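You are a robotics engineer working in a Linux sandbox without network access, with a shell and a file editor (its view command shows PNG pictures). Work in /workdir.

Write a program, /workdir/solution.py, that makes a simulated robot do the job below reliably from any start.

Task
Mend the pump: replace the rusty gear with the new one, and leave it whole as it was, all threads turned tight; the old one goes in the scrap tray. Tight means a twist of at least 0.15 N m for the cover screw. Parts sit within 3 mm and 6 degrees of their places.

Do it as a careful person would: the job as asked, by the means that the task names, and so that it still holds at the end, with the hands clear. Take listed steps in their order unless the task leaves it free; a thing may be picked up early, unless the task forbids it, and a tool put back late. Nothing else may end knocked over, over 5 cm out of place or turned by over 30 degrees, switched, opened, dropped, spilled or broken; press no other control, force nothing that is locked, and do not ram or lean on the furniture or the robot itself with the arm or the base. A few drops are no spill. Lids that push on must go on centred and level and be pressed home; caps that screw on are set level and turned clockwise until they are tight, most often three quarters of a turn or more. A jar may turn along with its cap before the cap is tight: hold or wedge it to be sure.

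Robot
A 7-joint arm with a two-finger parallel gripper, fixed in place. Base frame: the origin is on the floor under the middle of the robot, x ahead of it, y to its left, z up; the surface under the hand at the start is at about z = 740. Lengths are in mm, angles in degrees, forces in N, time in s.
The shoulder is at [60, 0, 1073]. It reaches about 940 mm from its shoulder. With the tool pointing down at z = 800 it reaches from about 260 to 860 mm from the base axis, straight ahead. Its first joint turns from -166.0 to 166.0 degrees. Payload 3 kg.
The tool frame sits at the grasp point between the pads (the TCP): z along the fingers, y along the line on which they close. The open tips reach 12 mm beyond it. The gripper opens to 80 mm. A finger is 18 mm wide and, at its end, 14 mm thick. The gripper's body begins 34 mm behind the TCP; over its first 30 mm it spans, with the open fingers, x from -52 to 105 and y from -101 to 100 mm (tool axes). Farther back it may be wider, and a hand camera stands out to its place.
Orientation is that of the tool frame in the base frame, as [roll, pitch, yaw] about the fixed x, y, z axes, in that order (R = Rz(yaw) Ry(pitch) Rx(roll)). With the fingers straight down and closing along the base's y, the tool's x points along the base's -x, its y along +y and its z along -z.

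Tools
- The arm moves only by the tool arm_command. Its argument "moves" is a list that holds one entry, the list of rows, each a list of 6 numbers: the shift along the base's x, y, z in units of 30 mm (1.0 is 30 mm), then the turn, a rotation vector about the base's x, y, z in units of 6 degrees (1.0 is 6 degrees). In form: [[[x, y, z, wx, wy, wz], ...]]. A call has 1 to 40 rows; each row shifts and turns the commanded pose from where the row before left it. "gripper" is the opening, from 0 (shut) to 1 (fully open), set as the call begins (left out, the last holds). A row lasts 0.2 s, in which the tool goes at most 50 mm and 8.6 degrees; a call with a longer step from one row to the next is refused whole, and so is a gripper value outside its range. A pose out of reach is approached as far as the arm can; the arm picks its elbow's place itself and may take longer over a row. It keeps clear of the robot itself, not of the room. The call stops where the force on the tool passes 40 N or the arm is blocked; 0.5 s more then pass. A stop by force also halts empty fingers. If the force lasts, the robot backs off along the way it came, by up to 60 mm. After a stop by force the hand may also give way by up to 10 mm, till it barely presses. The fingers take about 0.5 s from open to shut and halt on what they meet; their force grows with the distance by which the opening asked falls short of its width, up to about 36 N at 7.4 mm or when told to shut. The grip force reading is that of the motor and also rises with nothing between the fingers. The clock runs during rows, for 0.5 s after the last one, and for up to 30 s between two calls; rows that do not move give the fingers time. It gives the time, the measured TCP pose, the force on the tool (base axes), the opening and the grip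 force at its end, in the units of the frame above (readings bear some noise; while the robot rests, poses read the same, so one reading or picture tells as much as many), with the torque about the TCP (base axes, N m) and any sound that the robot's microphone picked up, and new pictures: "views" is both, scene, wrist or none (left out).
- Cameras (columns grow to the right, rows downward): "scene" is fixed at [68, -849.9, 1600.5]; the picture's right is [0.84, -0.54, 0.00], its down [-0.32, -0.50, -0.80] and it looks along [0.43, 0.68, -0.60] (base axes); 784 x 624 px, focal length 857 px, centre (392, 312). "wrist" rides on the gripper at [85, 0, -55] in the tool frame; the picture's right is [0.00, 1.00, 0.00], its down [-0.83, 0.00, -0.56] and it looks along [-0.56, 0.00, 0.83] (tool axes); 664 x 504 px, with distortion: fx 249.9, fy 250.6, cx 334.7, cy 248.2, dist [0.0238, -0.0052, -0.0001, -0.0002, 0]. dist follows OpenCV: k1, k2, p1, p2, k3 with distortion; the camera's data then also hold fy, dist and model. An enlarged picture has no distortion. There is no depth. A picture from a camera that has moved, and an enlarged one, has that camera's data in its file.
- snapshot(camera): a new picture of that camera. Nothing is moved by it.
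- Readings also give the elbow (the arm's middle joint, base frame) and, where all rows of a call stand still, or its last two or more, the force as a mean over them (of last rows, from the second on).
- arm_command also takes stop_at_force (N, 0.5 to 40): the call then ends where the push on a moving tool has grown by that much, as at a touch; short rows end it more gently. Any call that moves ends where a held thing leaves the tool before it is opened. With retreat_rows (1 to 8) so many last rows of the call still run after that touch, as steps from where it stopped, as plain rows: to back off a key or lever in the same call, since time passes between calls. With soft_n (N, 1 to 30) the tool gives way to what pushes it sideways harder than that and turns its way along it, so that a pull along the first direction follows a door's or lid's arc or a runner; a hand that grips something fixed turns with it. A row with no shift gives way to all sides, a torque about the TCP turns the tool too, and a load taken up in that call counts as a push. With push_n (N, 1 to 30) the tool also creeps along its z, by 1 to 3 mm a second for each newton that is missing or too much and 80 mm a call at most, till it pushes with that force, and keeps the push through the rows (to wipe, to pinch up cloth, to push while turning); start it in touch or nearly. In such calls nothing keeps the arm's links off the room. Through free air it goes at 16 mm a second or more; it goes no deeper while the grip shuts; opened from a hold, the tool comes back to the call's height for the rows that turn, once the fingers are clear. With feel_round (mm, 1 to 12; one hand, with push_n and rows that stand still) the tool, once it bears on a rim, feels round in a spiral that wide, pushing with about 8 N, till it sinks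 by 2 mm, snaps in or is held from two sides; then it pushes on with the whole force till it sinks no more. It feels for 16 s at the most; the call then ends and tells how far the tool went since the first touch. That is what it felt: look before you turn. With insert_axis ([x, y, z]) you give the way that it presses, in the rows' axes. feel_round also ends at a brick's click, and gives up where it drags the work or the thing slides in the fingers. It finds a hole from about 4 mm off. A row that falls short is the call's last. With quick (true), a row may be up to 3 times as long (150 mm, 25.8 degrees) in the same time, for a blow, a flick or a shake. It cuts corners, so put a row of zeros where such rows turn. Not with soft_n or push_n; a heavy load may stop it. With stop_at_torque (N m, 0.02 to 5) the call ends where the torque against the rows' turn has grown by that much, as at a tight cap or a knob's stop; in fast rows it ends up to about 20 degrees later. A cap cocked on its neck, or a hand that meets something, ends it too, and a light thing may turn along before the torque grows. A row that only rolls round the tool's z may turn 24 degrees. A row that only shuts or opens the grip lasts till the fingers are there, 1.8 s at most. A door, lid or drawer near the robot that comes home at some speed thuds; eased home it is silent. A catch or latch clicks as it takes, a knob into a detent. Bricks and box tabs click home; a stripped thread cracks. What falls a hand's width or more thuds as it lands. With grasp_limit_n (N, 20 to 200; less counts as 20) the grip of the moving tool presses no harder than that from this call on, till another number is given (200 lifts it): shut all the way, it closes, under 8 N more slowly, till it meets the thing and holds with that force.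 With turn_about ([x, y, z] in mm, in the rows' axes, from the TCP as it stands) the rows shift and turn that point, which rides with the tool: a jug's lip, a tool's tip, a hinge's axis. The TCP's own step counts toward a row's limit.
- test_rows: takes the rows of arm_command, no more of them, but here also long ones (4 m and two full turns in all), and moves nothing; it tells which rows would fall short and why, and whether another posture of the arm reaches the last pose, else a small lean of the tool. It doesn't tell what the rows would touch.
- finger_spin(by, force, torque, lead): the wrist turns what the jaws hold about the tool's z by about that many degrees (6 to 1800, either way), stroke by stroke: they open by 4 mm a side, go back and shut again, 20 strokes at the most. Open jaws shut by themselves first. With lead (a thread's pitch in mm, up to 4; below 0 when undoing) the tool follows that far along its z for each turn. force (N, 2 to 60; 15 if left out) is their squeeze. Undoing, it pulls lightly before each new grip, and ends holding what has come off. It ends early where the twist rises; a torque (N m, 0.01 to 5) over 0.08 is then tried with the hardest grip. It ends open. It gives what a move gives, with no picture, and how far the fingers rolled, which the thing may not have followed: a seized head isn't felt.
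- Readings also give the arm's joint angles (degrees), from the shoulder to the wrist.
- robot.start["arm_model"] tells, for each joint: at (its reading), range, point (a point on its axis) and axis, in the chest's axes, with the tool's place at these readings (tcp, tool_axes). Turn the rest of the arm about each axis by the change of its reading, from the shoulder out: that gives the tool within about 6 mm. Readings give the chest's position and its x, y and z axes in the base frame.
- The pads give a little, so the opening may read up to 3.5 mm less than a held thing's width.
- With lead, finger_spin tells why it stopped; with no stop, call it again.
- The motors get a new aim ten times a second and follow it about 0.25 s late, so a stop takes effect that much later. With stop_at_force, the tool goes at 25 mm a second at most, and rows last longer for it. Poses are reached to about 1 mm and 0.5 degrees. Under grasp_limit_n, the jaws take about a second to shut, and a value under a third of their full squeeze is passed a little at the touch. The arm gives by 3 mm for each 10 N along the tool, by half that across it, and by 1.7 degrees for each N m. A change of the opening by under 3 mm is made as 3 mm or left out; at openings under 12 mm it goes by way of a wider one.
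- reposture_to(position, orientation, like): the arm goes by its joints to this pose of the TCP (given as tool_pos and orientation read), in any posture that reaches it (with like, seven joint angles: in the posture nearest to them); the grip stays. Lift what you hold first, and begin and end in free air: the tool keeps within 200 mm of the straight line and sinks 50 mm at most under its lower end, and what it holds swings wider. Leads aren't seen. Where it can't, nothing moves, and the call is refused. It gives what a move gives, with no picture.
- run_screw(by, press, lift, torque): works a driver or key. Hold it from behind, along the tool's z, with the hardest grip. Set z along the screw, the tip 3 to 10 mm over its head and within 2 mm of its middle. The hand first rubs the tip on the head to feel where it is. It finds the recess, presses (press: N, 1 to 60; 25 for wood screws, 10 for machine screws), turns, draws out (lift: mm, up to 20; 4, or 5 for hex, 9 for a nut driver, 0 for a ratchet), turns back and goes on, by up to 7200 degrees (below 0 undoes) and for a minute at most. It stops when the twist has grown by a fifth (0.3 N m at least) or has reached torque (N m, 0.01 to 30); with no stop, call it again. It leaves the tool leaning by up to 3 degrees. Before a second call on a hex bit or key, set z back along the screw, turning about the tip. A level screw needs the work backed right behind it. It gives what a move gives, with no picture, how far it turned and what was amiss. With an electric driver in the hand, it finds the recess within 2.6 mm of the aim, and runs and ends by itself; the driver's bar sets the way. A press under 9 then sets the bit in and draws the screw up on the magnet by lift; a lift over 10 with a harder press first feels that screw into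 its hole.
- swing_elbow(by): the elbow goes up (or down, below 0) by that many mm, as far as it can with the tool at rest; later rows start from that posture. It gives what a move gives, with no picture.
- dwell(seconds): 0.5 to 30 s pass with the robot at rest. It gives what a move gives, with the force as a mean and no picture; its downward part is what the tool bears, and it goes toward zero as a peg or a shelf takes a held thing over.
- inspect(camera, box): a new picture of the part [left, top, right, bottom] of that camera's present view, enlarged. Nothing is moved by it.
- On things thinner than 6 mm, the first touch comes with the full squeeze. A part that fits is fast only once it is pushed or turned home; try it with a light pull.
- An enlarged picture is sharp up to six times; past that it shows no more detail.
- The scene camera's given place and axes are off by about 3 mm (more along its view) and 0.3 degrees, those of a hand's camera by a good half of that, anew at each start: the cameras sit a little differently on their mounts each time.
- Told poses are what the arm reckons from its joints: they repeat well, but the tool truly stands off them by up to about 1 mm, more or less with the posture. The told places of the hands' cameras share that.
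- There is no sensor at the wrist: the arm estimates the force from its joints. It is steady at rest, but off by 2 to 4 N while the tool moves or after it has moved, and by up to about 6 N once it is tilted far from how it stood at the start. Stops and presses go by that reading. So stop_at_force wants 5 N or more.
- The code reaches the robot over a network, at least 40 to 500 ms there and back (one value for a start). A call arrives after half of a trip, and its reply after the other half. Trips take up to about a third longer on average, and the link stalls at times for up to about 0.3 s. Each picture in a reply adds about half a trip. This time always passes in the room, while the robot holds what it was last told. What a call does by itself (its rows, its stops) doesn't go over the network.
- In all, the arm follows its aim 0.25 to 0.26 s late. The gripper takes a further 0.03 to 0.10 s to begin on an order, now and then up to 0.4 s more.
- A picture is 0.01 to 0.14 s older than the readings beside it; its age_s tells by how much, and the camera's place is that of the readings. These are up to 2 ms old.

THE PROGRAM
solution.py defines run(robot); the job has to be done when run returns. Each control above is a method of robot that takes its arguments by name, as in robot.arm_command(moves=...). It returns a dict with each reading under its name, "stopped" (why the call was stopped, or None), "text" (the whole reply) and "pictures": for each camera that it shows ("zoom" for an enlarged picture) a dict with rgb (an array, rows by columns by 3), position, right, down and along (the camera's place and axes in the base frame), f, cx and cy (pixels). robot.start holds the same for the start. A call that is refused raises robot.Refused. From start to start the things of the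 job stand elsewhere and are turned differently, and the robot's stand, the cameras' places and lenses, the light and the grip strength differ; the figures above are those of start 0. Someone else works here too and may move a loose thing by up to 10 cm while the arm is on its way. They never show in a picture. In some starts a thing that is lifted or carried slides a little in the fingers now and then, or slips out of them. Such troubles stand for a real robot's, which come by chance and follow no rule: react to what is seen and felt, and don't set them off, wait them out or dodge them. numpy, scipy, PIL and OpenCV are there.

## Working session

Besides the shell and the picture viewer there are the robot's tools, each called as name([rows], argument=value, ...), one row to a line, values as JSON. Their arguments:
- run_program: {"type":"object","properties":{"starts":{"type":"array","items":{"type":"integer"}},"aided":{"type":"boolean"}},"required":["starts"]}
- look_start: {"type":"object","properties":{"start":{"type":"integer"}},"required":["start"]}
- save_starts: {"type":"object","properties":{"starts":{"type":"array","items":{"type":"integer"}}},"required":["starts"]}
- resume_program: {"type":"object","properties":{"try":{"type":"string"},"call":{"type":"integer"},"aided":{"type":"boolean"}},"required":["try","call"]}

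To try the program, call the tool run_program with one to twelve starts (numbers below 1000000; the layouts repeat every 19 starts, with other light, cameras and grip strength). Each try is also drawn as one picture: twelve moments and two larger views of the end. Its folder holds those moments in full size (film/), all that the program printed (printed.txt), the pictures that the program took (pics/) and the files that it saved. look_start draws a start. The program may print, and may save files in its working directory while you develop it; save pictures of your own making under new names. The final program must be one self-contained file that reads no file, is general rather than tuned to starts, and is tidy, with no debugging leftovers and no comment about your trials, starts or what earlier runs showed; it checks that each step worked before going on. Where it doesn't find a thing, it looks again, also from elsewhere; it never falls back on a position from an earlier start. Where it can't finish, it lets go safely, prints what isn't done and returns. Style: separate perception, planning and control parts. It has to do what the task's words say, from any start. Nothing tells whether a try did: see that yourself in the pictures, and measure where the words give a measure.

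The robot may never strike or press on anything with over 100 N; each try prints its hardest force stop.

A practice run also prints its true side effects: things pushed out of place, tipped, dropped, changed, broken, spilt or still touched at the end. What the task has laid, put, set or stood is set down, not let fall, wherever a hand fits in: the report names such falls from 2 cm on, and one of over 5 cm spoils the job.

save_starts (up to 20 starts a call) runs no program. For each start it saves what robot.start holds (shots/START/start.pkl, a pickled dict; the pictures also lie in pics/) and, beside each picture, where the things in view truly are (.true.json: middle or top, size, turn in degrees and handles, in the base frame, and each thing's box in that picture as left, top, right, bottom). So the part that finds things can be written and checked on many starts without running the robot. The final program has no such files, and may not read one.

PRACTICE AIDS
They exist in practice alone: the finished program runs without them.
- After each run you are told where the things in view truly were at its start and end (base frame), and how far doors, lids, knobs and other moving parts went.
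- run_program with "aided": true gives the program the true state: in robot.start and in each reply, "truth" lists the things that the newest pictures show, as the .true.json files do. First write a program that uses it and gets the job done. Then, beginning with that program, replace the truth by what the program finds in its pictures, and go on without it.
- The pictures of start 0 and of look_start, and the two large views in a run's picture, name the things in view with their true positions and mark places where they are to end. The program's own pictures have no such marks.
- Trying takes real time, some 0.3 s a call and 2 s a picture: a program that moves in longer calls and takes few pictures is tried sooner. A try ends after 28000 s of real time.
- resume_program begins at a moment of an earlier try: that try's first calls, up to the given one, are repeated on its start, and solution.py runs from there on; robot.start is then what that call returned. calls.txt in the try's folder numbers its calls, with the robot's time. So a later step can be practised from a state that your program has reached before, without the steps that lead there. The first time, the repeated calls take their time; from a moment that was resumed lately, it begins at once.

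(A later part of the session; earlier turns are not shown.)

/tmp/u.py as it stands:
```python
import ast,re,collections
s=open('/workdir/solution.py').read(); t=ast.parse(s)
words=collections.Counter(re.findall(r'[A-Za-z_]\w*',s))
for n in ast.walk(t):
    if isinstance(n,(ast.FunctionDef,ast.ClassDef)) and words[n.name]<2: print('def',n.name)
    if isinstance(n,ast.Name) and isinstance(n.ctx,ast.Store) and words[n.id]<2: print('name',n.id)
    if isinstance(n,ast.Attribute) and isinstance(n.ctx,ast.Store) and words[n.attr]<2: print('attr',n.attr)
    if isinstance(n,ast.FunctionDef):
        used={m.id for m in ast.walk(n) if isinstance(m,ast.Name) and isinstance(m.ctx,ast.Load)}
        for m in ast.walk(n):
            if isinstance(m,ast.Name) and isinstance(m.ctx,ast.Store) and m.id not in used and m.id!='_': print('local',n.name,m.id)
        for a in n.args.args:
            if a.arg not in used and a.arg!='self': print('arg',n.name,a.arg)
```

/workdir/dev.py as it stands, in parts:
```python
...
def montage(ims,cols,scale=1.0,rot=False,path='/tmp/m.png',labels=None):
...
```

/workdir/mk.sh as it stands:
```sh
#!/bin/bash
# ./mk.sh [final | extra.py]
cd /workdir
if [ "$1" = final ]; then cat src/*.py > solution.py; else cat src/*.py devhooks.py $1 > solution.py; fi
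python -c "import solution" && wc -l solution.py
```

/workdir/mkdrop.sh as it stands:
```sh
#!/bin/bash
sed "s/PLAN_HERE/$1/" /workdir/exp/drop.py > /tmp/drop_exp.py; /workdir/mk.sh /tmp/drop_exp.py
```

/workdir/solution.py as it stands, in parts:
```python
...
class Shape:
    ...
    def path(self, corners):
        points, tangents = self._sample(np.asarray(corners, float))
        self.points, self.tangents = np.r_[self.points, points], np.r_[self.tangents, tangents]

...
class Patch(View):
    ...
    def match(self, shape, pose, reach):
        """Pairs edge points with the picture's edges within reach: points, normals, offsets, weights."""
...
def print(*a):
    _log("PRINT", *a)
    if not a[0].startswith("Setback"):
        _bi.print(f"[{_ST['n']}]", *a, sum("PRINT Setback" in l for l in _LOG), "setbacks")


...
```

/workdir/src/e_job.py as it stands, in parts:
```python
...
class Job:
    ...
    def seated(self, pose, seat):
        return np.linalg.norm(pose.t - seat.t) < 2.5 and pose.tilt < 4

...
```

```bash
cd /workdir; for s in 83 86 87; do echo "== $s"; grep -h "DROP\|left the tool\|take cover" runs/027_start$s/log.txt | sed 's/new gear P[^;]*; //; s/; s P.*//' | cut -c1-200; grep -h "PRINT Setback" runs/027_start$s/log.txt | sed 's/.*Setback: //' | sort | uniq -c; done; ./mkdrop.sh "{OLD_GEAR: (1, 200), NEW_GEAR: (1, 240)}"
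```

```text
== 83
[155 392s] take cover P[-0.1  0.  15.9] yaw 90.0 tilt 0.1 width 58 gap 58.0 cost 0.0 
[159 405s] DROP cover from P[-37.3  31.5  48.5] yaw 0.1 tilt 0.1 gap 0.0 -> pump cover P[-142.   45.  -37.] t174
      2 the cover is not to be seen right side up.
      1 the cover slipped out of the fingers.
== 86
[155 361s] take cover P[-0.1  0.2 16. ] yaw 90.0 tilt 0.0 width 58 gap 58.0 cost 0.0 
[159 372s] DROP cover from P[-13.   11.4  48.6] yaw -0.0 tilt 0.0 gap 0.0 -> pump cover P[-93.  44. -22.] t90
      2 the cover is not to be seen right side up.
      1 the cover slipped out of the fingers.
== 87
[159 435s] take cover P[ 0.1 -0.1 16.1] yaw 90.0 tilt 0.1 width 58 gap 58.0 cost 0.0 
[188 499s] DROP rusty gear from P[  0.1 -15.3  19.7] yaw 14.8 tilt 1.4 gap 0.0 -> pump cover P[-101.   83.  -41.] t0
[251 645s] take cover P[-101.1   83.9  -34. ] yaw 89.7 tilt 0.2 width 58 gap 58.0 cost 0.0 
[255 653s] DROP cover from P[-88.9  73.7 -28.8] yaw -0.3 tilt 0.3 gap 0.0 -> pump cover P[-88.  71. -41.] t0
[282 717s] take cover P[-87.7  73.4 -25.9] yaw 90.1 tilt 0.3 width 58 gap 58.0 cost 6.2 
      1 the cover slipped out of the fingers.
      1 the rusty gear slipped out of the fingers.
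1754 solution.py
```

run_program(starts=[73,74], aided=true)

```text
start 73: the program ran to its end; ended at 716 s after 333 calls; force stops 0; side effects: none; picture: runs/028_start73/film.png
truly, at the start (base frame, mm): drive gear middle [455.0, 476.0, 795.0], turned -45.0 degrees; new gear middle [585.0, 352.0, 764.0], turned 176.0 degrees; pump cover middle [465.0, 465.0, 800.0], turned -45.0 degrees; cover screw middle [424.0, 479.0, 801.0], turned -45.0 degrees; cover screw middle [451.0, 506.0, 801.0], turned -45.0 degrees; cover screw middle [479.0, 424.0, 801.0], turned -45.0 degrees; cover screw middle [506.0, 451.0, 801.0], turned -45.0 degrees; pump scrap top [607.0, 225.0, 744.0], turned -45.0 degrees; yellow hex key middle [175.0, 684.0, 805.0], turned -45.0 degrees
truly, at the end (base frame, mm): drive gear middle [455.0, 476.0, 795.0], turned -47.0 degrees; pump cover middle [465.0, 466.0, 800.0], turned -45.0 degrees; cover screw middle [424.0, 479.0, 806.0], turned 98.0 degrees; cover screw middle [451.0, 506.0, 806.0], turned 62.0 degrees; cover screw middle [479.0, 424.0, 806.0], turned -15.0 degrees; cover screw middle [506.0, 451.0, 806.0], turned -37.0 degrees; rusty gear middle [604.0, 214.0, 764.0], turned -79.0 degrees; pump scrap top [607.0, 225.0, 744.0], turned -45.0 degrees; leaflet middle [742.0, 619.0, 873.0], turned -49.0 degrees; scrap tray middle [607.0, 225.0, 752.0], turned -45.0 degrees; yellow hex key middle [175.0, 684.0, 805.0], turned -45.0 degrees; die spring middle [419.0, 787.0, 765.0], turned -39.0 degrees
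[333] The pump is mended. 2 setbacks

start 74: the program ran to its end; ended at 632 s after 301 calls; force stops 1, the hardest at 40 N; side effects: none; picture: runs/028_start74/film.png
truly, at the start (base frame, mm): drive gear middle [419.0, 441.0, 795.0], turned -45.0 degrees; new gear middle [337.0, 453.0, 764.0], turned 50.0 degrees; pump cover middle [430.0, 430.0, 800.0], turned -45.0 degrees; cover screw middle [389.0, 444.0, 801.0], turned -45.0 degrees; cover screw middle [416.0, 471.0, 801.0], turned -45.0 degrees; cover screw middle [444.0, 389.0, 801.0], turned -45.0 degrees; cover screw middle [471.0, 416.0, 801.0], turned -45.0 degrees; pump scrap top [499.0, 279.0, 744.0], turned 102.0 degrees; yellow hex key middle [140.0, 649.0, 805.0], turned -45.0 degrees
truly, at the end (base frame, mm): drive gear middle [419.0, 440.0, 795.0], turned -41.0 degrees; pump cover middle [430.0, 430.0, 800.0], turned -45.0 degrees; cover screw middle [389.0, 444.0, 806.0], turned 79.0 degrees; cover screw middle [416.0, 471.0, 806.0], turned 56.0 degrees; cover screw middle [444.0, 389.0, 806.0], turned -16.0 degrees; cover screw middle [471.0, 416.0, 806.0], turned -110.0 degrees; rusty gear middle [496.0, 285.0, 764.0], turned -15.0 degrees; pump scrap top [499.0, 279.0, 744.0], turned 102.0 degrees; scrap tray middle [499.0, 279.0, 752.0], turned 102.0 degrees; leaflet middle [731.0, 576.0, 873.0], turned -41.0 degrees; yellow hex key middle [140.0, 649.0, 805.0], turned -45.0 degrees; die spring middle [384.0, 752.0, 765.0], turned -39.0 degrees
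[301] The pump is mended. 2 setbacks
```

```bash
cd /workdir; ./mk.sh final; python /tmp/u.py; awk 'length>120' solution.py; grep -n -i "truth\|open(\|pickle\|debug\|trial\|start [0-9]" solution.py; grep -n "#" solution.py | grep -v "# ====" ; md5sum solution.py; cp solution.py /tmp/final_v1.py
```

```text
1584 solution.py
def __call__
def __mul__
814:    def is_open(self, place):
1367:            yield from [spot for spot in spots if self.hand.terrain.is_open(spot)
15:# Geometry and the shapes of the parts
188:# The pump's and the cover's frames coincide when the cover is on: the origin is the middle of the
189:# joint face and y points to the drive shaft. A gear's origin is the middle of its teeth.
322:# Perception
326:INDEPENDENT_EDGES = 30    # what one picture's edge points are worth against a prior
425:        expected -= expected.mean()  # plain stripes must not pass for a shape
647:CLEAR_GEAR = 0.45    # the score of a gear's fit that needs no second search
723:# Planning
726:# `parked` is the hand's attitude for setting the thing down again, where a grasp serves only for that.
728:Load = namedtuple("Load", "name grip gap")    # the grip is the thing's pose in the tool frame
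732:WRIST_MIDDLE, WRIST_TRAVEL = 45.0, 150.0    # the hand's yaw against the arm's bearing
974:# Control
1224:# The job
1230:    LIKELY, SURE, BEYOND_DOUBT = 0.3, 0.45, 0.6    # scores of sightings
1401:    ROUNDS, SETBACKS, SEARCHES = 16, 8, 2    # the most that one step is given
d8e9ab23d4830c17f699515f7934e541  solution.py
```

run_program(starts=[101,102,103,104,105,106,107,5003,70011,123456,654321,999983])

```text
start 101: the program ran to its end; ended at 1075 s after 421 calls; force stops 0; side effects: none; picture: runs/029_start101/film.png
truly, at the start (base frame, mm): drive gear middle [349.0, 582.0, 795.0], turned -45.0 degrees; new gear middle [432.0, 421.0, 764.0], turned -54.0 degrees; pump cover middle [359.0, 571.0, 800.0], turned -45.0 degrees; cover screw middle [318.0, 585.0, 801.0], turned -45.0 degrees; cover screw middle [345.0, 612.0, 801.0], turned -45.0 degrees; cover screw middle [373.0, 530.0, 801.0], turned -45.0 degrees; cover screw middle [400.0, 557.0, 801.0], turned -45.0 degrees; pump scrap top [501.0, 331.0, 744.0], turned -45.0 degrees
truly, at the end (base frame, mm): drive gear middle [349.0, 582.0, 795.0], turned -45.0 degrees; pump cover middle [359.0, 571.0, 800.0], turned -45.0 degrees; cover screw middle [318.0, 585.0, 801.0], turned 65.0 degrees; cover screw middle [345.0, 612.0, 801.0], turned 49.0 degrees; cover screw middle [373.0, 530.0, 801.0], turned -144.0 degrees; cover screw middle [400.0, 557.0, 801.0], turned -60.0 degrees; rusty gear middle [499.0, 329.0, 768.0], turned -30.0 degrees; pump scrap top [501.0, 331.0, 744.0], turned -45.0 degrees; leaflet middle [591.0, 689.0, 873.0], turned -43.0 degrees; scrap tray middle [501.0, 331.0, 752.0], turned -45.0 degrees; yellow hex key middle [69.0, 791.0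, 805.0], turned -45.0 degrees; die spring middle [313.0, 893.0, 765.0], turned -39.0 degrees
The pump is mended.

start 102: the program ran to its end; ended at 982 s after 417 calls; force stops 0; side effects: none; picture: runs/029_start102/film.png
truly, at the start (base frame, mm): drive gear middle [455.0, 547.0, 795.0], turned -45.0 degrees; new gear middle [631.0, 531.0, 764.0], turned 10.0 degrees; pump cover middle [465.0, 536.0, 800.0], turned -45.0 degrees; cover screw middle [424.0, 550.0, 801.0], turned -45.0 degrees; cover screw middle [451.0, 577.0, 801.0], turned -45.0 degrees; cover screw middle [479.0, 495.0, 801.0], turned -45.0 degrees; cover screw middle [506.0, 522.0, 801.0], turned -45.0 degrees; pump scrap top [569.0, 382.0, 744.0], turned 115.0 degrees; yellow hex key middle [175.0, 755.0, 805.0], turned -45.0 degrees
truly, at the end (base frame, mm): drive gear middle [455.0, 547.0, 795.0], turned -44.0 degrees; pump cover middle [465.0, 536.0, 800.0], turned -45.0 degrees; cover screw middle [424.0, 550.0, 801.0], turned 39.0 degrees; cover screw middle [451.0, 577.0, 801.0], turned 48.0 degrees; cover screw middle [479.0, 495.0, 801.0], turned -55.0 degrees; cover screw middle [506.0, 522.0, 801.0], turned -124.0 degrees; rusty gear middle [569.0, 382.0, 768.0], turned -31.0 degrees; pump scrap top [569.0, 382.0, 744.0], turned 115.0 degrees; scrap tray middle [569.0, 382.0, 752.0], turned 115.0 degrees; leaflet middle [686.0, 767.0, 873.0], turned -47.0 degrees; yellow hex key middle [175.0, 755.0, 805.0], turned -45.0 degrees; die spring middle [419.0, 858.0, 765.0], turned -39.0 degrees
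The pump is mended.

start 103: the program ran to its end; ended at 907 s after 399 calls; force stops 0; side effects: none; picture: runs/029_start103/film.png
truly, at the start (base frame, mm): drive gear middle [490.0, 582.0, 795.0], turned -45.0 degrees; new gear middle [526.0, 651.0, 764.0], turned -19.0 degrees; pump cover middle [501.0, 571.0, 800.0], turned -45.0 degrees; cover screw middle [460.0, 585.0, 801.0], turned -45.0 degrees; cover screw middle [486.0, 612.0, 801.0], turned -45.0 degrees; cover screw middle [515.0, 530.0, 801.0], turned -45.0 degrees; cover screw middle [542.0, 557.0, 801.0], turned -45.0 degrees; pump scrap top [609.0, 418.0, 744.0], turned 166.0 degrees; scrap tray middle [609.0, 418.0, 752.0], turned 166.0 degrees
truly, at the end (base frame, mm): drive gear middle [490.0, 582.0, 795.0], turned -45.0 degrees; pump cover middle [501.0, 572.0, 800.0], turned -45.0 degrees; cover screw middle [460.0, 585.0, 801.0], turned 47.0 degrees; cover screw middle [486.0, 612.0, 801.0], turned 47.0 degrees; cover screw middle [515.0, 530.0, 801.0], turned -121.0 degrees; cover screw middle [542.0, 557.0, 801.0], turned 3.0 degrees; rusty gear middle [608.0, 417.0, 768.0], turned -31.0 degrees; pump scrap top [609.0, 418.0, 744.0], turned 166.0 degrees; scrap tray middle [609.0, 418.0, 752.0], turned 166.0 degrees; leaflet middle [743.0, 717.0, 873.0], turned -48.0 degrees; die spring middle [455.0, 893.0, 765.0], turned -39.0 degrees
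The pump is mended.

start 104: the program ran to its end; ended at 1021 s after 405 calls; force stops 0; side effects: none; picture: runs/029_start104/film.png
truly, at the start (base frame, mm): drive gear middle [419.0, 441.0, 795.0], turned -45.0 degrees; new gear middle [719.0, 327.0, 764.0], turned -25.0 degrees; pump cover middle [430.0, 430.0, 800.0], turned -45.0 degrees; cover screw middle [389.0, 444.0, 801.0], turned -45.0 degrees; cover screw middle [416.0, 471.0, 801.0], turned -45.0 degrees; cover screw middle [444.0, 389.0, 801.0], turned -45.0 degrees; cover screw middle [471.0, 416.0, 801.0], turned -45.0 degrees; pump scrap top [571.0, 189.0, 744.0], turned -45.0 degrees; scrap tray middle [571.0, 189.0, 752.0], turned -45.0 degrees
truly, at the end (base frame, mm): drive gear middle [419.0, 440.0, 795.0], turned -43.0 degrees; pump cover middle [430.0, 430.0, 800.0], turned -44.0 degrees; cover screw middle [389.0, 444.0, 801.0], turned 44.0 degrees; cover screw middle [416.0, 471.0, 801.0], turned 34.0 degrees; cover screw middle [444.0, 389.0, 801.0], turned -122.0 degrees; cover screw middle [471.0, 416.0, 801.0], turned -120.0 degrees; rusty gear middle [571.0, 187.0, 768.0], turned -31.0 degrees; pump scrap top [571.0, 190.0, 744.0], turned -45.0 degrees; leaflet middle [649.0, 637.0, 873.0], turned -33.0 degrees; scrap tray middle [571.0, 190.0, 752.0], turned -45.0 degrees; die spring middle [384.0, 752.0, 765.0], turned -39.0 degrees
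The pump is mended.

start 105: the program ran to its end; ended at 967 s after 414 calls; force stops 0; side effects: none; picture: runs/029_start105/film.png
truly, at the start (base frame, mm): drive gear middle [384.0, 617.0, 795.0], turned -45.0 degrees; new gear middle [331.0, 520.0, 764.0], turned -131.0 degrees; pump cover middle [395.0, 607.0, 800.0], turned -45.0 degrees; cover screw middle [354.0, 621.0, 801.0], turned -45.0 degrees; cover screw middle [380.0, 648.0, 801.0], turned -45.0 degrees; cover screw middle [409.0, 566.0, 801.0], turned -45.0 degrees; cover screw middle [436.0, 593.0, 801.0], turned -45.0 degrees; pump scrap top [529.0, 443.0, 744.0], turned -137.0 degrees
truly, at the end (base frame, mm): drive gear middle [384.0, 617.0, 795.0], turned -44.0 degrees; pump cover middle [395.0, 607.0, 800.0], turned -45.0 degrees; cover screw middle [354.0, 621.0, 801.0], turned 29.0 degrees; cover screw middle [380.0, 648.0, 801.0], turned 25.0 degrees; cover screw middle [409.0, 566.0, 801.0], turned -145.0 degrees; cover screw middle [436.0, 593.0, 801.0], turned -146.0 degrees; rusty gear middle [529.0, 442.0, 768.0], turned -1.0 degrees; pump scrap top [529.0, 443.0, 744.0], turned -137.0 degrees; leaflet middle [607.0, 790.0, 873.0], turned -61.0 degrees; scrap tray middle [529.0, 443.0, 752.0], turned -137.0 degrees; die spring middle [349.0, 928.0, 765.0], turned -39.0 degrees
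The pump is mended.

start 106: the program ran to its end; ended at 1029 s after 416 calls; force stops 0; side effects: none; picture: runs/029_start106/film.png
truly, at the start (base frame, mm): drive gear middle [278.0, 582.0, 795.0], turned -45.0 degrees; new gear middle [351.0, 655.0, 764.0], turned -37.0 degrees; pump cover middle [288.0, 571.0, 800.0], turned -45.0 degrees; cover screw middle [247.0, 585.0, 801.0], turned -45.0 degrees; cover screw middle [274.0, 612.0, 801.0], turned -45.0 degrees; cover screw middle [303.0, 530.0, 801.0], turned -45.0 degrees; cover screw middle [330.0, 557.0, 801.0], turned -45.0 degrees; pump scrap top [386.0, 410.0, 744.0], turned 176.0 degrees; scrap tray middle [386.0, 410.0, 752.0], turned 176.0 degrees
truly, at the end (base frame, mm): drive gear middle [278.0, 582.0, 795.0], turned -45.0 degrees; pump cover middle [288.0, 572.0, 800.0], turned -44.0 degrees; cover screw middle [247.0, 585.0, 801.0], turned 142.0 degrees; cover screw middle [274.0, 612.0, 801.0], turned 79.0 degrees; cover screw middle [303.0, 530.0, 801.0], turned -128.0 degrees; cover screw middle [330.0, 557.0, 801.0], turned -127.0 degrees; rusty gear middle [386.0, 411.0, 768.0], turned -30.0 degrees; pump scrap top [386.0, 410.0, 744.0], turned 176.0 degrees; scrap tray middle [386.0, 410.0, 752.0], turned 176.0 degrees; leaflet middle [581.0, 700.0, 873.0], turned -39.0 degrees; yellow hex key middle [-1.0, 791.0, 805.0], turned -45.0 degrees; die spring middle [243.0, 893.0, 765.0], turned -39.0 degrees
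The pump is mended.

start 107: the program ran to its end; ended at 944 s after 420 calls; force stops 0; side effects: none; picture: runs/029_start107/film.png
truly, at the start (base frame, mm): drive gear middle [455.0, 547.0, 795.0], turned -45.0 degrees; new gear middle [552.0, 586.0, 764.0], turned -123.0 degrees; pump cover middle [465.0, 536.0, 800.0], turned -45.0 degrees; cover screw middle [424.0, 550.0, 801.0], turned -45.0 degrees; cover screw middle [451.0, 577.0, 801.0], turned -45.0 degrees; cover screw middle [479.0, 495.0, 801.0], turned -45.0 degrees; cover screw middle [506.0, 522.0, 801.0], turned -45.0 degrees; pump scrap top [524.0, 392.0, 744.0], turned 113.0 degrees; yellow hex key middle [175.0, 755.0, 805.0], turned -45.0 degrees; scrap tray middle [524.0, 392.0, 752.0], turned 113.0 degrees
truly, at the end (base frame, mm): drive gear middle [455.0, 546.0, 795.0], turned -49.0 degrees; pump cover middle [466.0, 536.0, 800.0], turned -45.0 degrees; cover screw middle [424.0, 550.0, 801.0], turned 79.0 degrees; cover screw middle [451.0, 577.0, 801.0], turned 42.0 degrees; cover screw middle [479.0, 495.0, 801.0], turned -52.0 degrees; cover screw middle [506.0, 522.0, 801.0], turned -165.0 degrees; rusty gear middle [525.0, 392.0, 768.0], turned -29.0 degrees; pump scrap top [524.0, 392.0, 744.0], turned 113.0 degrees; scrap tray middle [524.0, 392.0, 752.0], turned 113.0 degrees; leaflet middle [736.0, 647.0, 873.0], turned -57.0 degrees; yellow hex key middle [175.0, 755.0, 805.0], turned -45.0 degrees
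The pump is mended.

start 5003: the program ran to its end; ended at 950 s after 424 calls; force stops 0; side effects: none; picture: runs/029_start5003/film.png
truly, at the start (base frame, mm): drive gear middle [349.0, 582.0, 795.0], turned -45.0 degrees; new gear middle [432.0, 421.0, 764.0], turned -54.0 degrees; pump cover middle [359.0, 571.0, 800.0], turned -45.0 degrees; cover screw middle [318.0, 585.0, 801.0], turned -45.0 degrees; cover screw middle [345.0, 612.0, 801.0], turned -45.0 degrees; cover screw middle [373.0, 530.0, 801.0], turned -45.0 degrees; cover screw middle [400.0, 557.0, 801.0], turned -45.0 degrees; pump scrap top [501.0, 331.0, 744.0], turned -45.0 degrees; yellow hex key middle [69.0, 791.0, 805.0], turned -45.0 degrees
truly, at the end (base frame, mm): drive gear middle [349.0, 582.0, 795.0], turned -45.0 degrees; pump cover middle [359.0, 571.0, 800.0], turned -44.0 degrees; cover screw middle [318.0, 585.0, 801.0], turned 74.0 degrees; cover screw middle [345.0, 612.0, 801.0], turned 45.0 degrees; cover screw middle [373.0, 530.0, 801.0], turned -60.0 degrees; cover screw middle [400.0, 557.0, 801.0], turned -154.0 degrees; rusty gear middle [498.0, 329.0, 768.0], turned -32.0 degrees; pump scrap top [501.0, 331.0, 744.0], turned -45.0 degrees; leaflet middle [591.0, 689.0, 873.0], turned -43.0 degrees; scrap tray middle [501.0, 331.0, 752.0], turned -45.0 degrees; yellow hex key middle [69.0, 791.0, 805.0], turned -45.0 degrees
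The pump is mended.

start 70011: the program ran to its end; ended at 995 s after 419 calls; force stops 0; side effects: none; picture: runs/029_start70011/film.png
truly, at the start (base frame, mm): drive gear middle [608.0, 65.0, 795.0], turned -90.0 degrees; new gear middle [738.0, -167.0, 764.0], turned -43.0 degrees; pump cover middle [608.0, 50.0, 800.0], turned -90.0 degrees; cover screw middle [589.0, 89.0, 801.0], turned -90.0 degrees; cover screw middle [627.0, 89.0, 801.0], turned -90.0 degrees; cover screw middle [589.0, 11.0, 801.0], turned -90.0 degrees; cover screw middle [627.0, 11.0, 801.0], turned -90.0 degrees; pump scrap top [538.0, -220.0, 744.0], turned -90.0 degrees; scrap tray middle [538.0, -220.0, 752.0], turned -90.0 degrees
truly, at the end (base frame, mm): drive gear middle [608.0, 65.0, 795.0], turned -90.0 degrees; pump cover middle [608.0, 50.0, 800.0], turned -91.0 degrees; cover screw middle [589.0, 89.0, 801.0], turned 12.0 degrees; cover screw middle [627.0, 89.0, 801.0], turned -11.0 degrees; cover screw middle [589.0, 11.0, 801.0], turned -169.0 degrees; cover screw middle [627.0, 11.0, 801.0], turned -168.0 degrees; rusty gear middle [538.0, -220.0, 768.0], turned -75.0 degrees; pump scrap top [538.0, -220.0, 744.0], turned -90.0 degrees; leaflet middle [916.0, -49.0, 873.0], turned -93.0 degrees; scrap tray middle [538.0, -220.0, 752.0], turned -90.0 degrees; die spring middle [803.0, 310.0, 765.0], turned -84.0 degrees
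The pump is mended.

start 123456: the program ran to its end; ended at 1009 s after 445 calls; force stops 0; side effects: none; picture: runs/029_start123456/film.png
truly, at the start (base frame, mm): drive gear middle [278.0, 511.0, 795.0], turned -45.0 degrees; new gear middle [455.0, 481.0, 764.0], turned 171.0 degrees; pump cover middle [288.0, 501.0, 800.0], turned -45.0 degrees; cover screw middle [247.0, 515.0, 801.0], turned -45.0 degrees; cover screw middle [274.0, 542.0, 801.0], turned -45.0 degrees; cover screw middle [303.0, 460.0, 801.0], turned -45.0 degrees; cover screw middle [330.0, 486.0, 801.0], turned -45.0 degrees; pump scrap top [430.0, 260.0, 744.0], turned -45.0 degrees; scrap tray middle [430.0, 260.0, 752.0], turned -45.0 degrees; leaflet middle [556.0, 662.0, 873.0], turned -29.0 degrees; yellow hex key middle [-1.0, 720.0, 805.0], turned -45.0 degrees; die spring middle [243.0, 822.0, 765.0], turned -39.0 degrees
truly, at the end (base frame, mm): drive gear middle [278.0, 511.0, 795.0], turned -41.0 degrees; pump cover middle [288.0, 500.0, 800.0], turned -45.0 degrees; cover screw middle [247.0, 515.0, 801.0], turned 43.0 degrees; cover screw middle [274.0, 542.0, 801.0], turned 40.0 degrees; cover screw middle [303.0, 460.0, 801.0], turned -35.0 degrees; cover screw middle [330.0, 486.0, 801.0], turned -140.0 degrees; rusty gear middle [430.0, 260.0, 768.0], turned -30.0 degrees; pump scrap top [430.0, 260.0, 744.0], turned -45.0 degrees; leaflet middle [556.0, 662.0, 873.0], turned -29.0 degrees; scrap tray middle [430.0, 260.0, 752.0], turned -45.0 degrees; yellow hex key middle [-1.0, 720.0, 805.0], turned -45.0 degrees; die spring middle [243.0, 822.0, 765.0], turned -39.0 degrees
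Setback: the cover slipped out of the fingers.
The pump is mended.

start 654321: the program ran to its end; ended at 910 s after 410 calls; force stops 0; side effects: none; picture: runs/029_start654321/film.png
truly, at the start (base frame, mm): drive gear middle [419.0, 653.0, 795.0], turned -45.0 degrees; new gear middle [408.0, 534.0, 764.0], turned 38.0 degrees; pump cover middle [430.0, 642.0, 800.0], turned -45.0 degrees; cover screw middle [389.0, 656.0, 801.0], turned -45.0 degrees; cover screw middle [416.0, 683.0, 801.0], turned -45.0 degrees; cover screw middle [444.0, 601.0, 801.0], turned -45.0 degrees; cover screw middle [471.0, 628.0, 801.0], turned -45.0 degrees; pump scrap top [520.0, 502.0, 744.0], turned 133.0 degrees; scrap tray middle [520.0, 502.0, 752.0], turned 133.0 degrees
truly, at the end (base frame, mm): drive gear middle [419.0, 653.0, 795.0], turned -42.0 degrees; pump cover middle [430.0, 642.0, 800.0], turned -45.0 degrees; cover screw middle [389.0, 656.0, 801.0], turned 42.0 degrees; cover screw middle [416.0, 683.0, 801.0], turned 44.0 degrees; cover screw middle [444.0, 601.0, 801.0], turned -151.0 degrees; cover screw middle [471.0, 628.0, 801.0], turned -146.0 degrees; rusty gear middle [522.0, 502.0, 768.0], turned -31.0 degrees; pump scrap top [520.0, 502.0, 744.0], turned 133.0 degrees; scrap tray middle [520.0, 502.0, 752.0], turned 133.0 degrees; leaflet middle [642.0, 850.0, 873.0], turned -61.0 degrees; yellow hex key middle [140.0, 861.0, 805.0], turned -45.0 degrees; die spring middle [384.0, 964.0, 765.0], turned -39.0 degrees
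The pump is mended.

start 999983: the program ran to its end; ended at 967 s after 419 calls; force stops 0; side effects: none; picture: runs/029_start999983/film.png
truly, at the start (base frame, mm): drive gear middle [278.0, 511.0, 795.0], turned -45.0 degrees; new gear middle [455.0, 481.0, 764.0], turned 171.0 degrees; pump cover middle [288.0, 501.0, 800.0], turned -45.0 degrees; cover screw middle [247.0, 515.0, 801.0], turned -45.0 degrees; cover screw middle [274.0, 542.0, 801.0], turned -45.0 degrees; cover screw middle [303.0, 460.0, 801.0], turned -45.0 degrees; cover screw middle [330.0, 486.0, 801.0], turned -45.0 degrees; pump scrap top [430.0, 260.0, 744.0], turned -45.0 degrees; scrap tray middle [430.0, 260.0, 752.0], turned -45.0 degrees; leaflet middle [556.0, 662.0, 873.0], turned -29.0 degrees
truly, at the end (base frame, mm): drive gear middle [278.0, 512.0, 795.0], turned -42.0 degrees; pump cover middle [288.0, 501.0, 800.0], turned -45.0 degrees; cover screw middle [247.0, 515.0, 801.0], turned 41.0 degrees; cover screw middle [274.0, 542.0, 801.0], turned 44.0 degrees; cover screw middle [303.0, 460.0, 801.0], turned -142.0 degrees; cover screw middle [330.0, 486.0, 801.0], turned -153.0 degrees; rusty gear middle [430.0, 260.0, 768.0], turned -31.0 degrees; pump scrap top [430.0, 260.0, 744.0], turned -45.0 degrees; leaflet middle [556.0, 662.0, 873.0], turned -29.0 degrees; scrap tray middle [430.0, 260.0, 752.0], turned -45.0 degrees; yellow hex key middle [-1.0, 720.0, 805.0], turned -45.0 degrees; die spring middle [243.0, 822.0, 765.0], turned -39.0 degrees
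The pump is mended.
```

```bash
cd /workdir; md5sum solution.py /tmp/final_v1.py; sed -n 1,4p runs/029_start101/calls.txt | cut -c1-200; grep -n "left the tool" -B2 runs/029_start123456/calls.txt | cut -c1-330; cat > /tmp/a.py <<'E'
import glob,cv2,dev,re,os
ims=[];labels=[]
for d in sorted(glob.glob('runs/029_*')):
    L=open(d+'/calls.txt').read().split('\n')
    L=[l for l in L if re.match(r'\s*\d+',l)]
    k=[i for i,l in enumerate(L) if 'feel_round' in l]
    if not k: print(d,'no feel_round in calls'); continue
    n=sum('inspect' in l for l in L[:k[0]])
    z=sorted(glob.glob(d+'/pics/*_zoom.png'),key=lambda f:int(os.path.basename(f).split('_')[0]))
    ims.append(cv2.imread(z[n+1])[:,:,::-1]); labels.append(d[14:])
if ims: dev.montage(ims,4,0.5,labels=labels)
E
python /tmp/a.py
```

```text
d8e9ab23d4830c17f699515f7934e541  solution.py
d8e9ab23d4830c17f699515f7934e541  /tmp/final_v1.py
1 0.2 s snapshot
2 0.8 s snapshot
3 4.2 s snapshot
4 10.0 s arm_command
runs/029_start101 no feel_round in calls
runs/029_start102 no feel_round in calls
runs/029_start103 no feel_round in calls
runs/029_start104 no feel_round in calls
runs/029_start105 no feel_round in calls
runs/029_start106 no feel_round in calls
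runs/029_start107 no feel_round in calls
runs/029_start123456 no feel_round in calls
runs/029_start5003 no feel_round in calls
runs/029_start654321 no feel_round in calls
runs/029_start70011 no feel_round in calls
runs/029_start999983 no feel_round in calls
```

View /tmp/m.png

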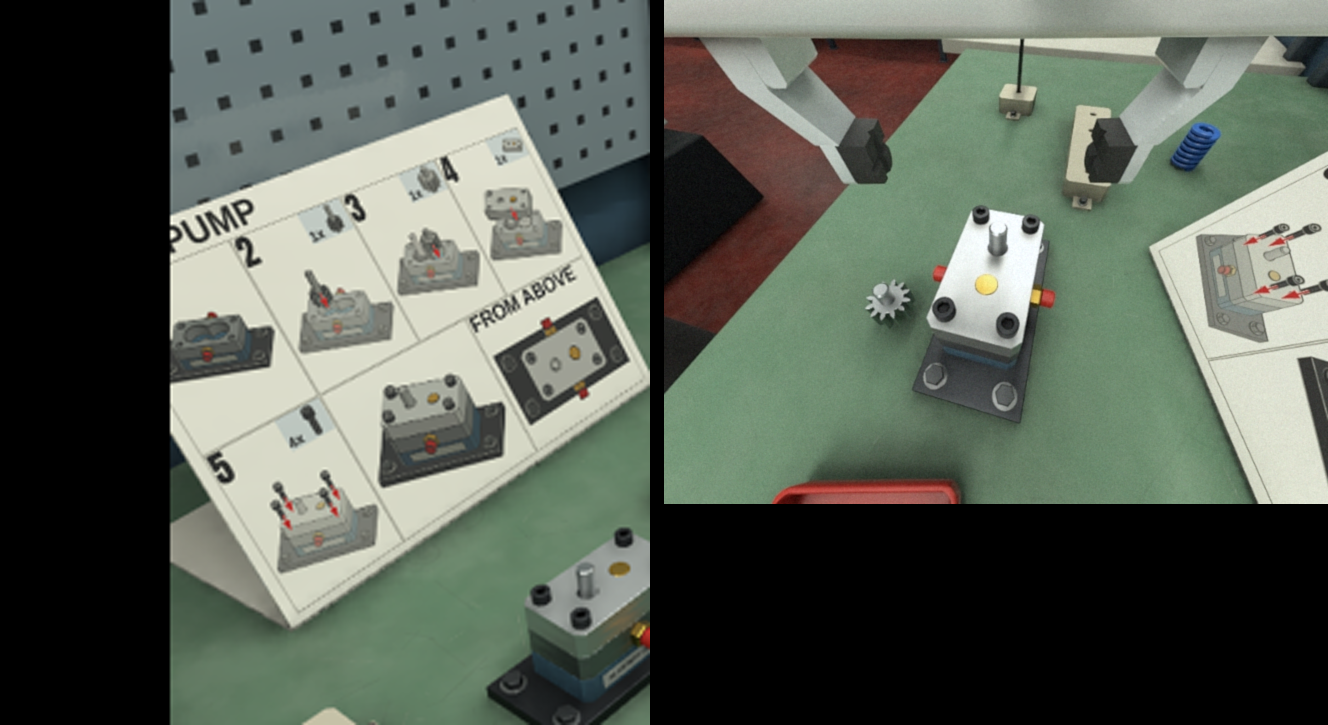

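View /workdir/runs/029_start123456/film.png

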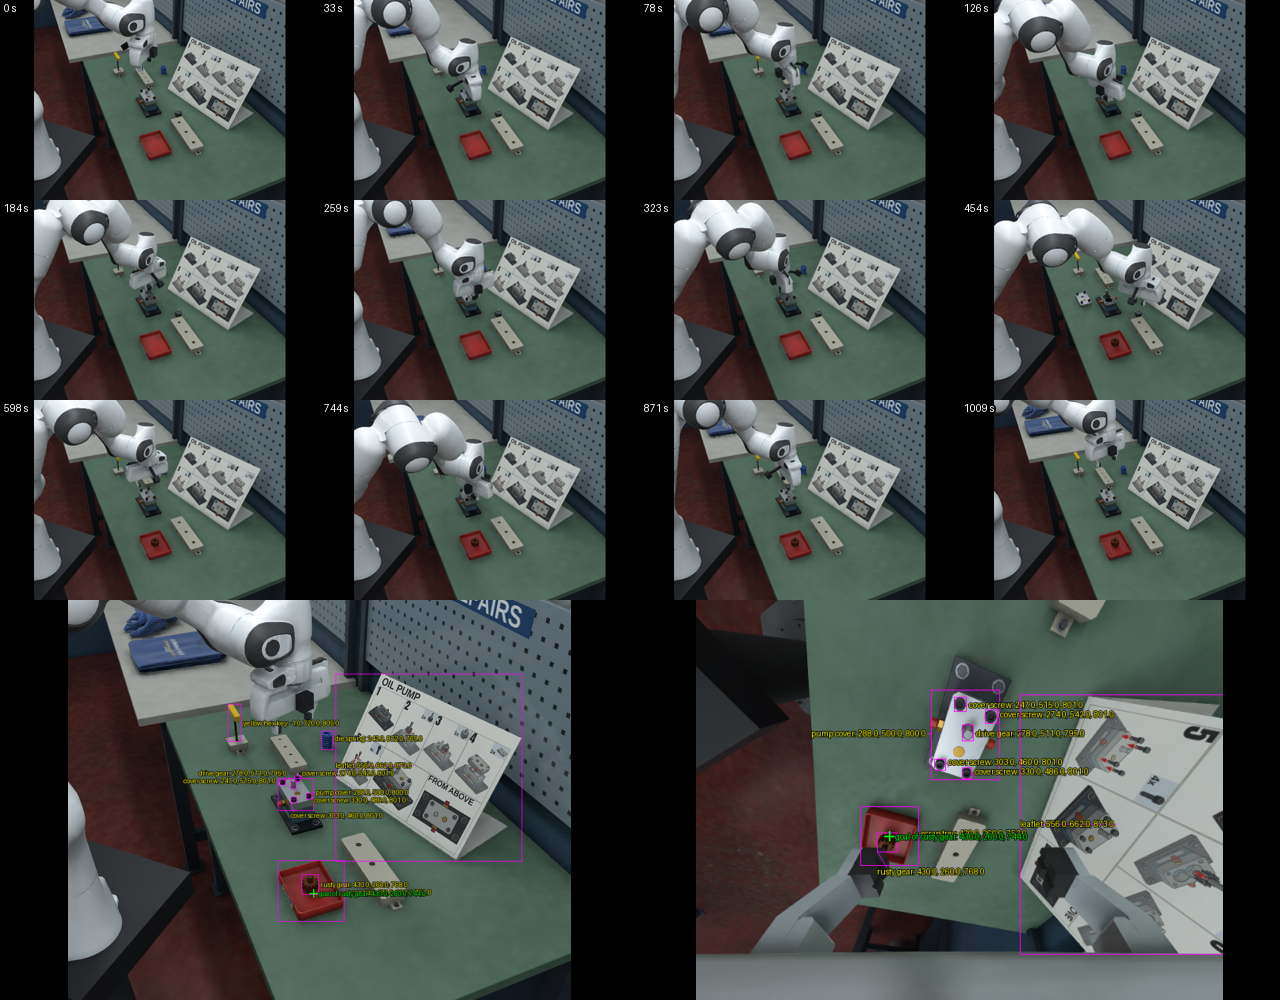

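```bash
cd /workdir; cat > /tmp/a.py <<'E'
import glob,cv2,dev,os
ims=[];labels=[]
for d in sorted(glob.glob('runs/029_*')):
    z=sorted(glob.glob(d+'/pics/*_zoom.png'),key=lambda f:int(os.path.basename(f).split('_')[0]))
    print(d,len(z),end='; ')
    ims.append(cv2.imread(z[33])[:,:,::-1]); labels.append(d[14:])
dev.montage(ims,4,0.5,labels=labels,path='/tmp/seated.png')
E
python /tmp/a.py
```

```text
runs/029_start101 52; runs/029_start102 52; runs/029_start103 52; runs/029_start104 52; runs/029_start105 52; runs/029_start106 52; runs/029_start107 52; runs/029_start123456 59; runs/029_start5003 52; runs/029_start654321 52; runs/029_start70011 52; runs/029_start999983 52; 
```

View /tmp/seated.png

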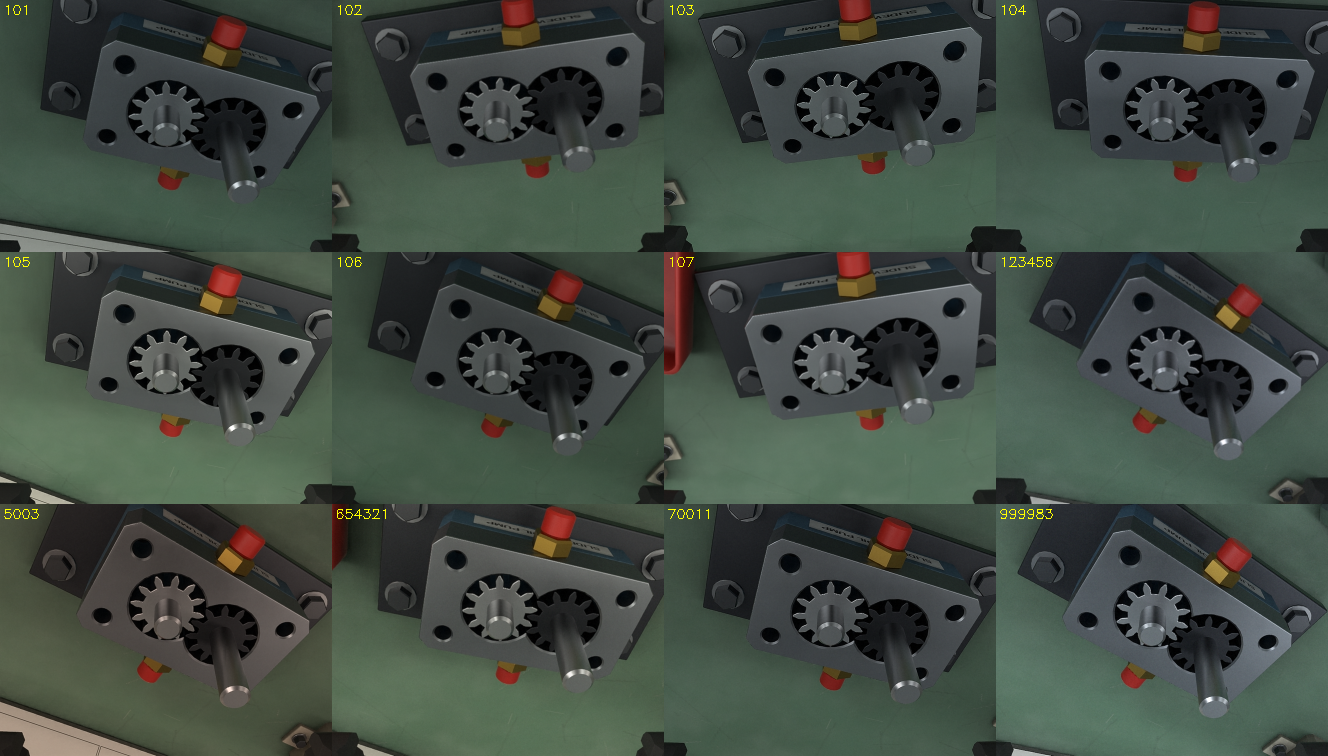

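```bash
cd /workdir && md5sum solution.py /tmp/final_v1.py && python3 -m py_compile solution.py && echo compiles && wc -l solution.py && grep -nE "open\(|pickle|imwrite|imread|np\.load|np\.save|truth" solution.py; echo "grep rc: $?"
```

```text
d8e9ab23d4830c17f699515f7934e541  solution.py
d8e9ab23d4830c17f699515f7934e541  /tmp/final_v1.py
compiles
1584 solution.py
814:    def is_open(self, place):
1367:            yield from [spot for spot in spots if self.hand.terrain.is_open(spot)
grep rc: 0
```

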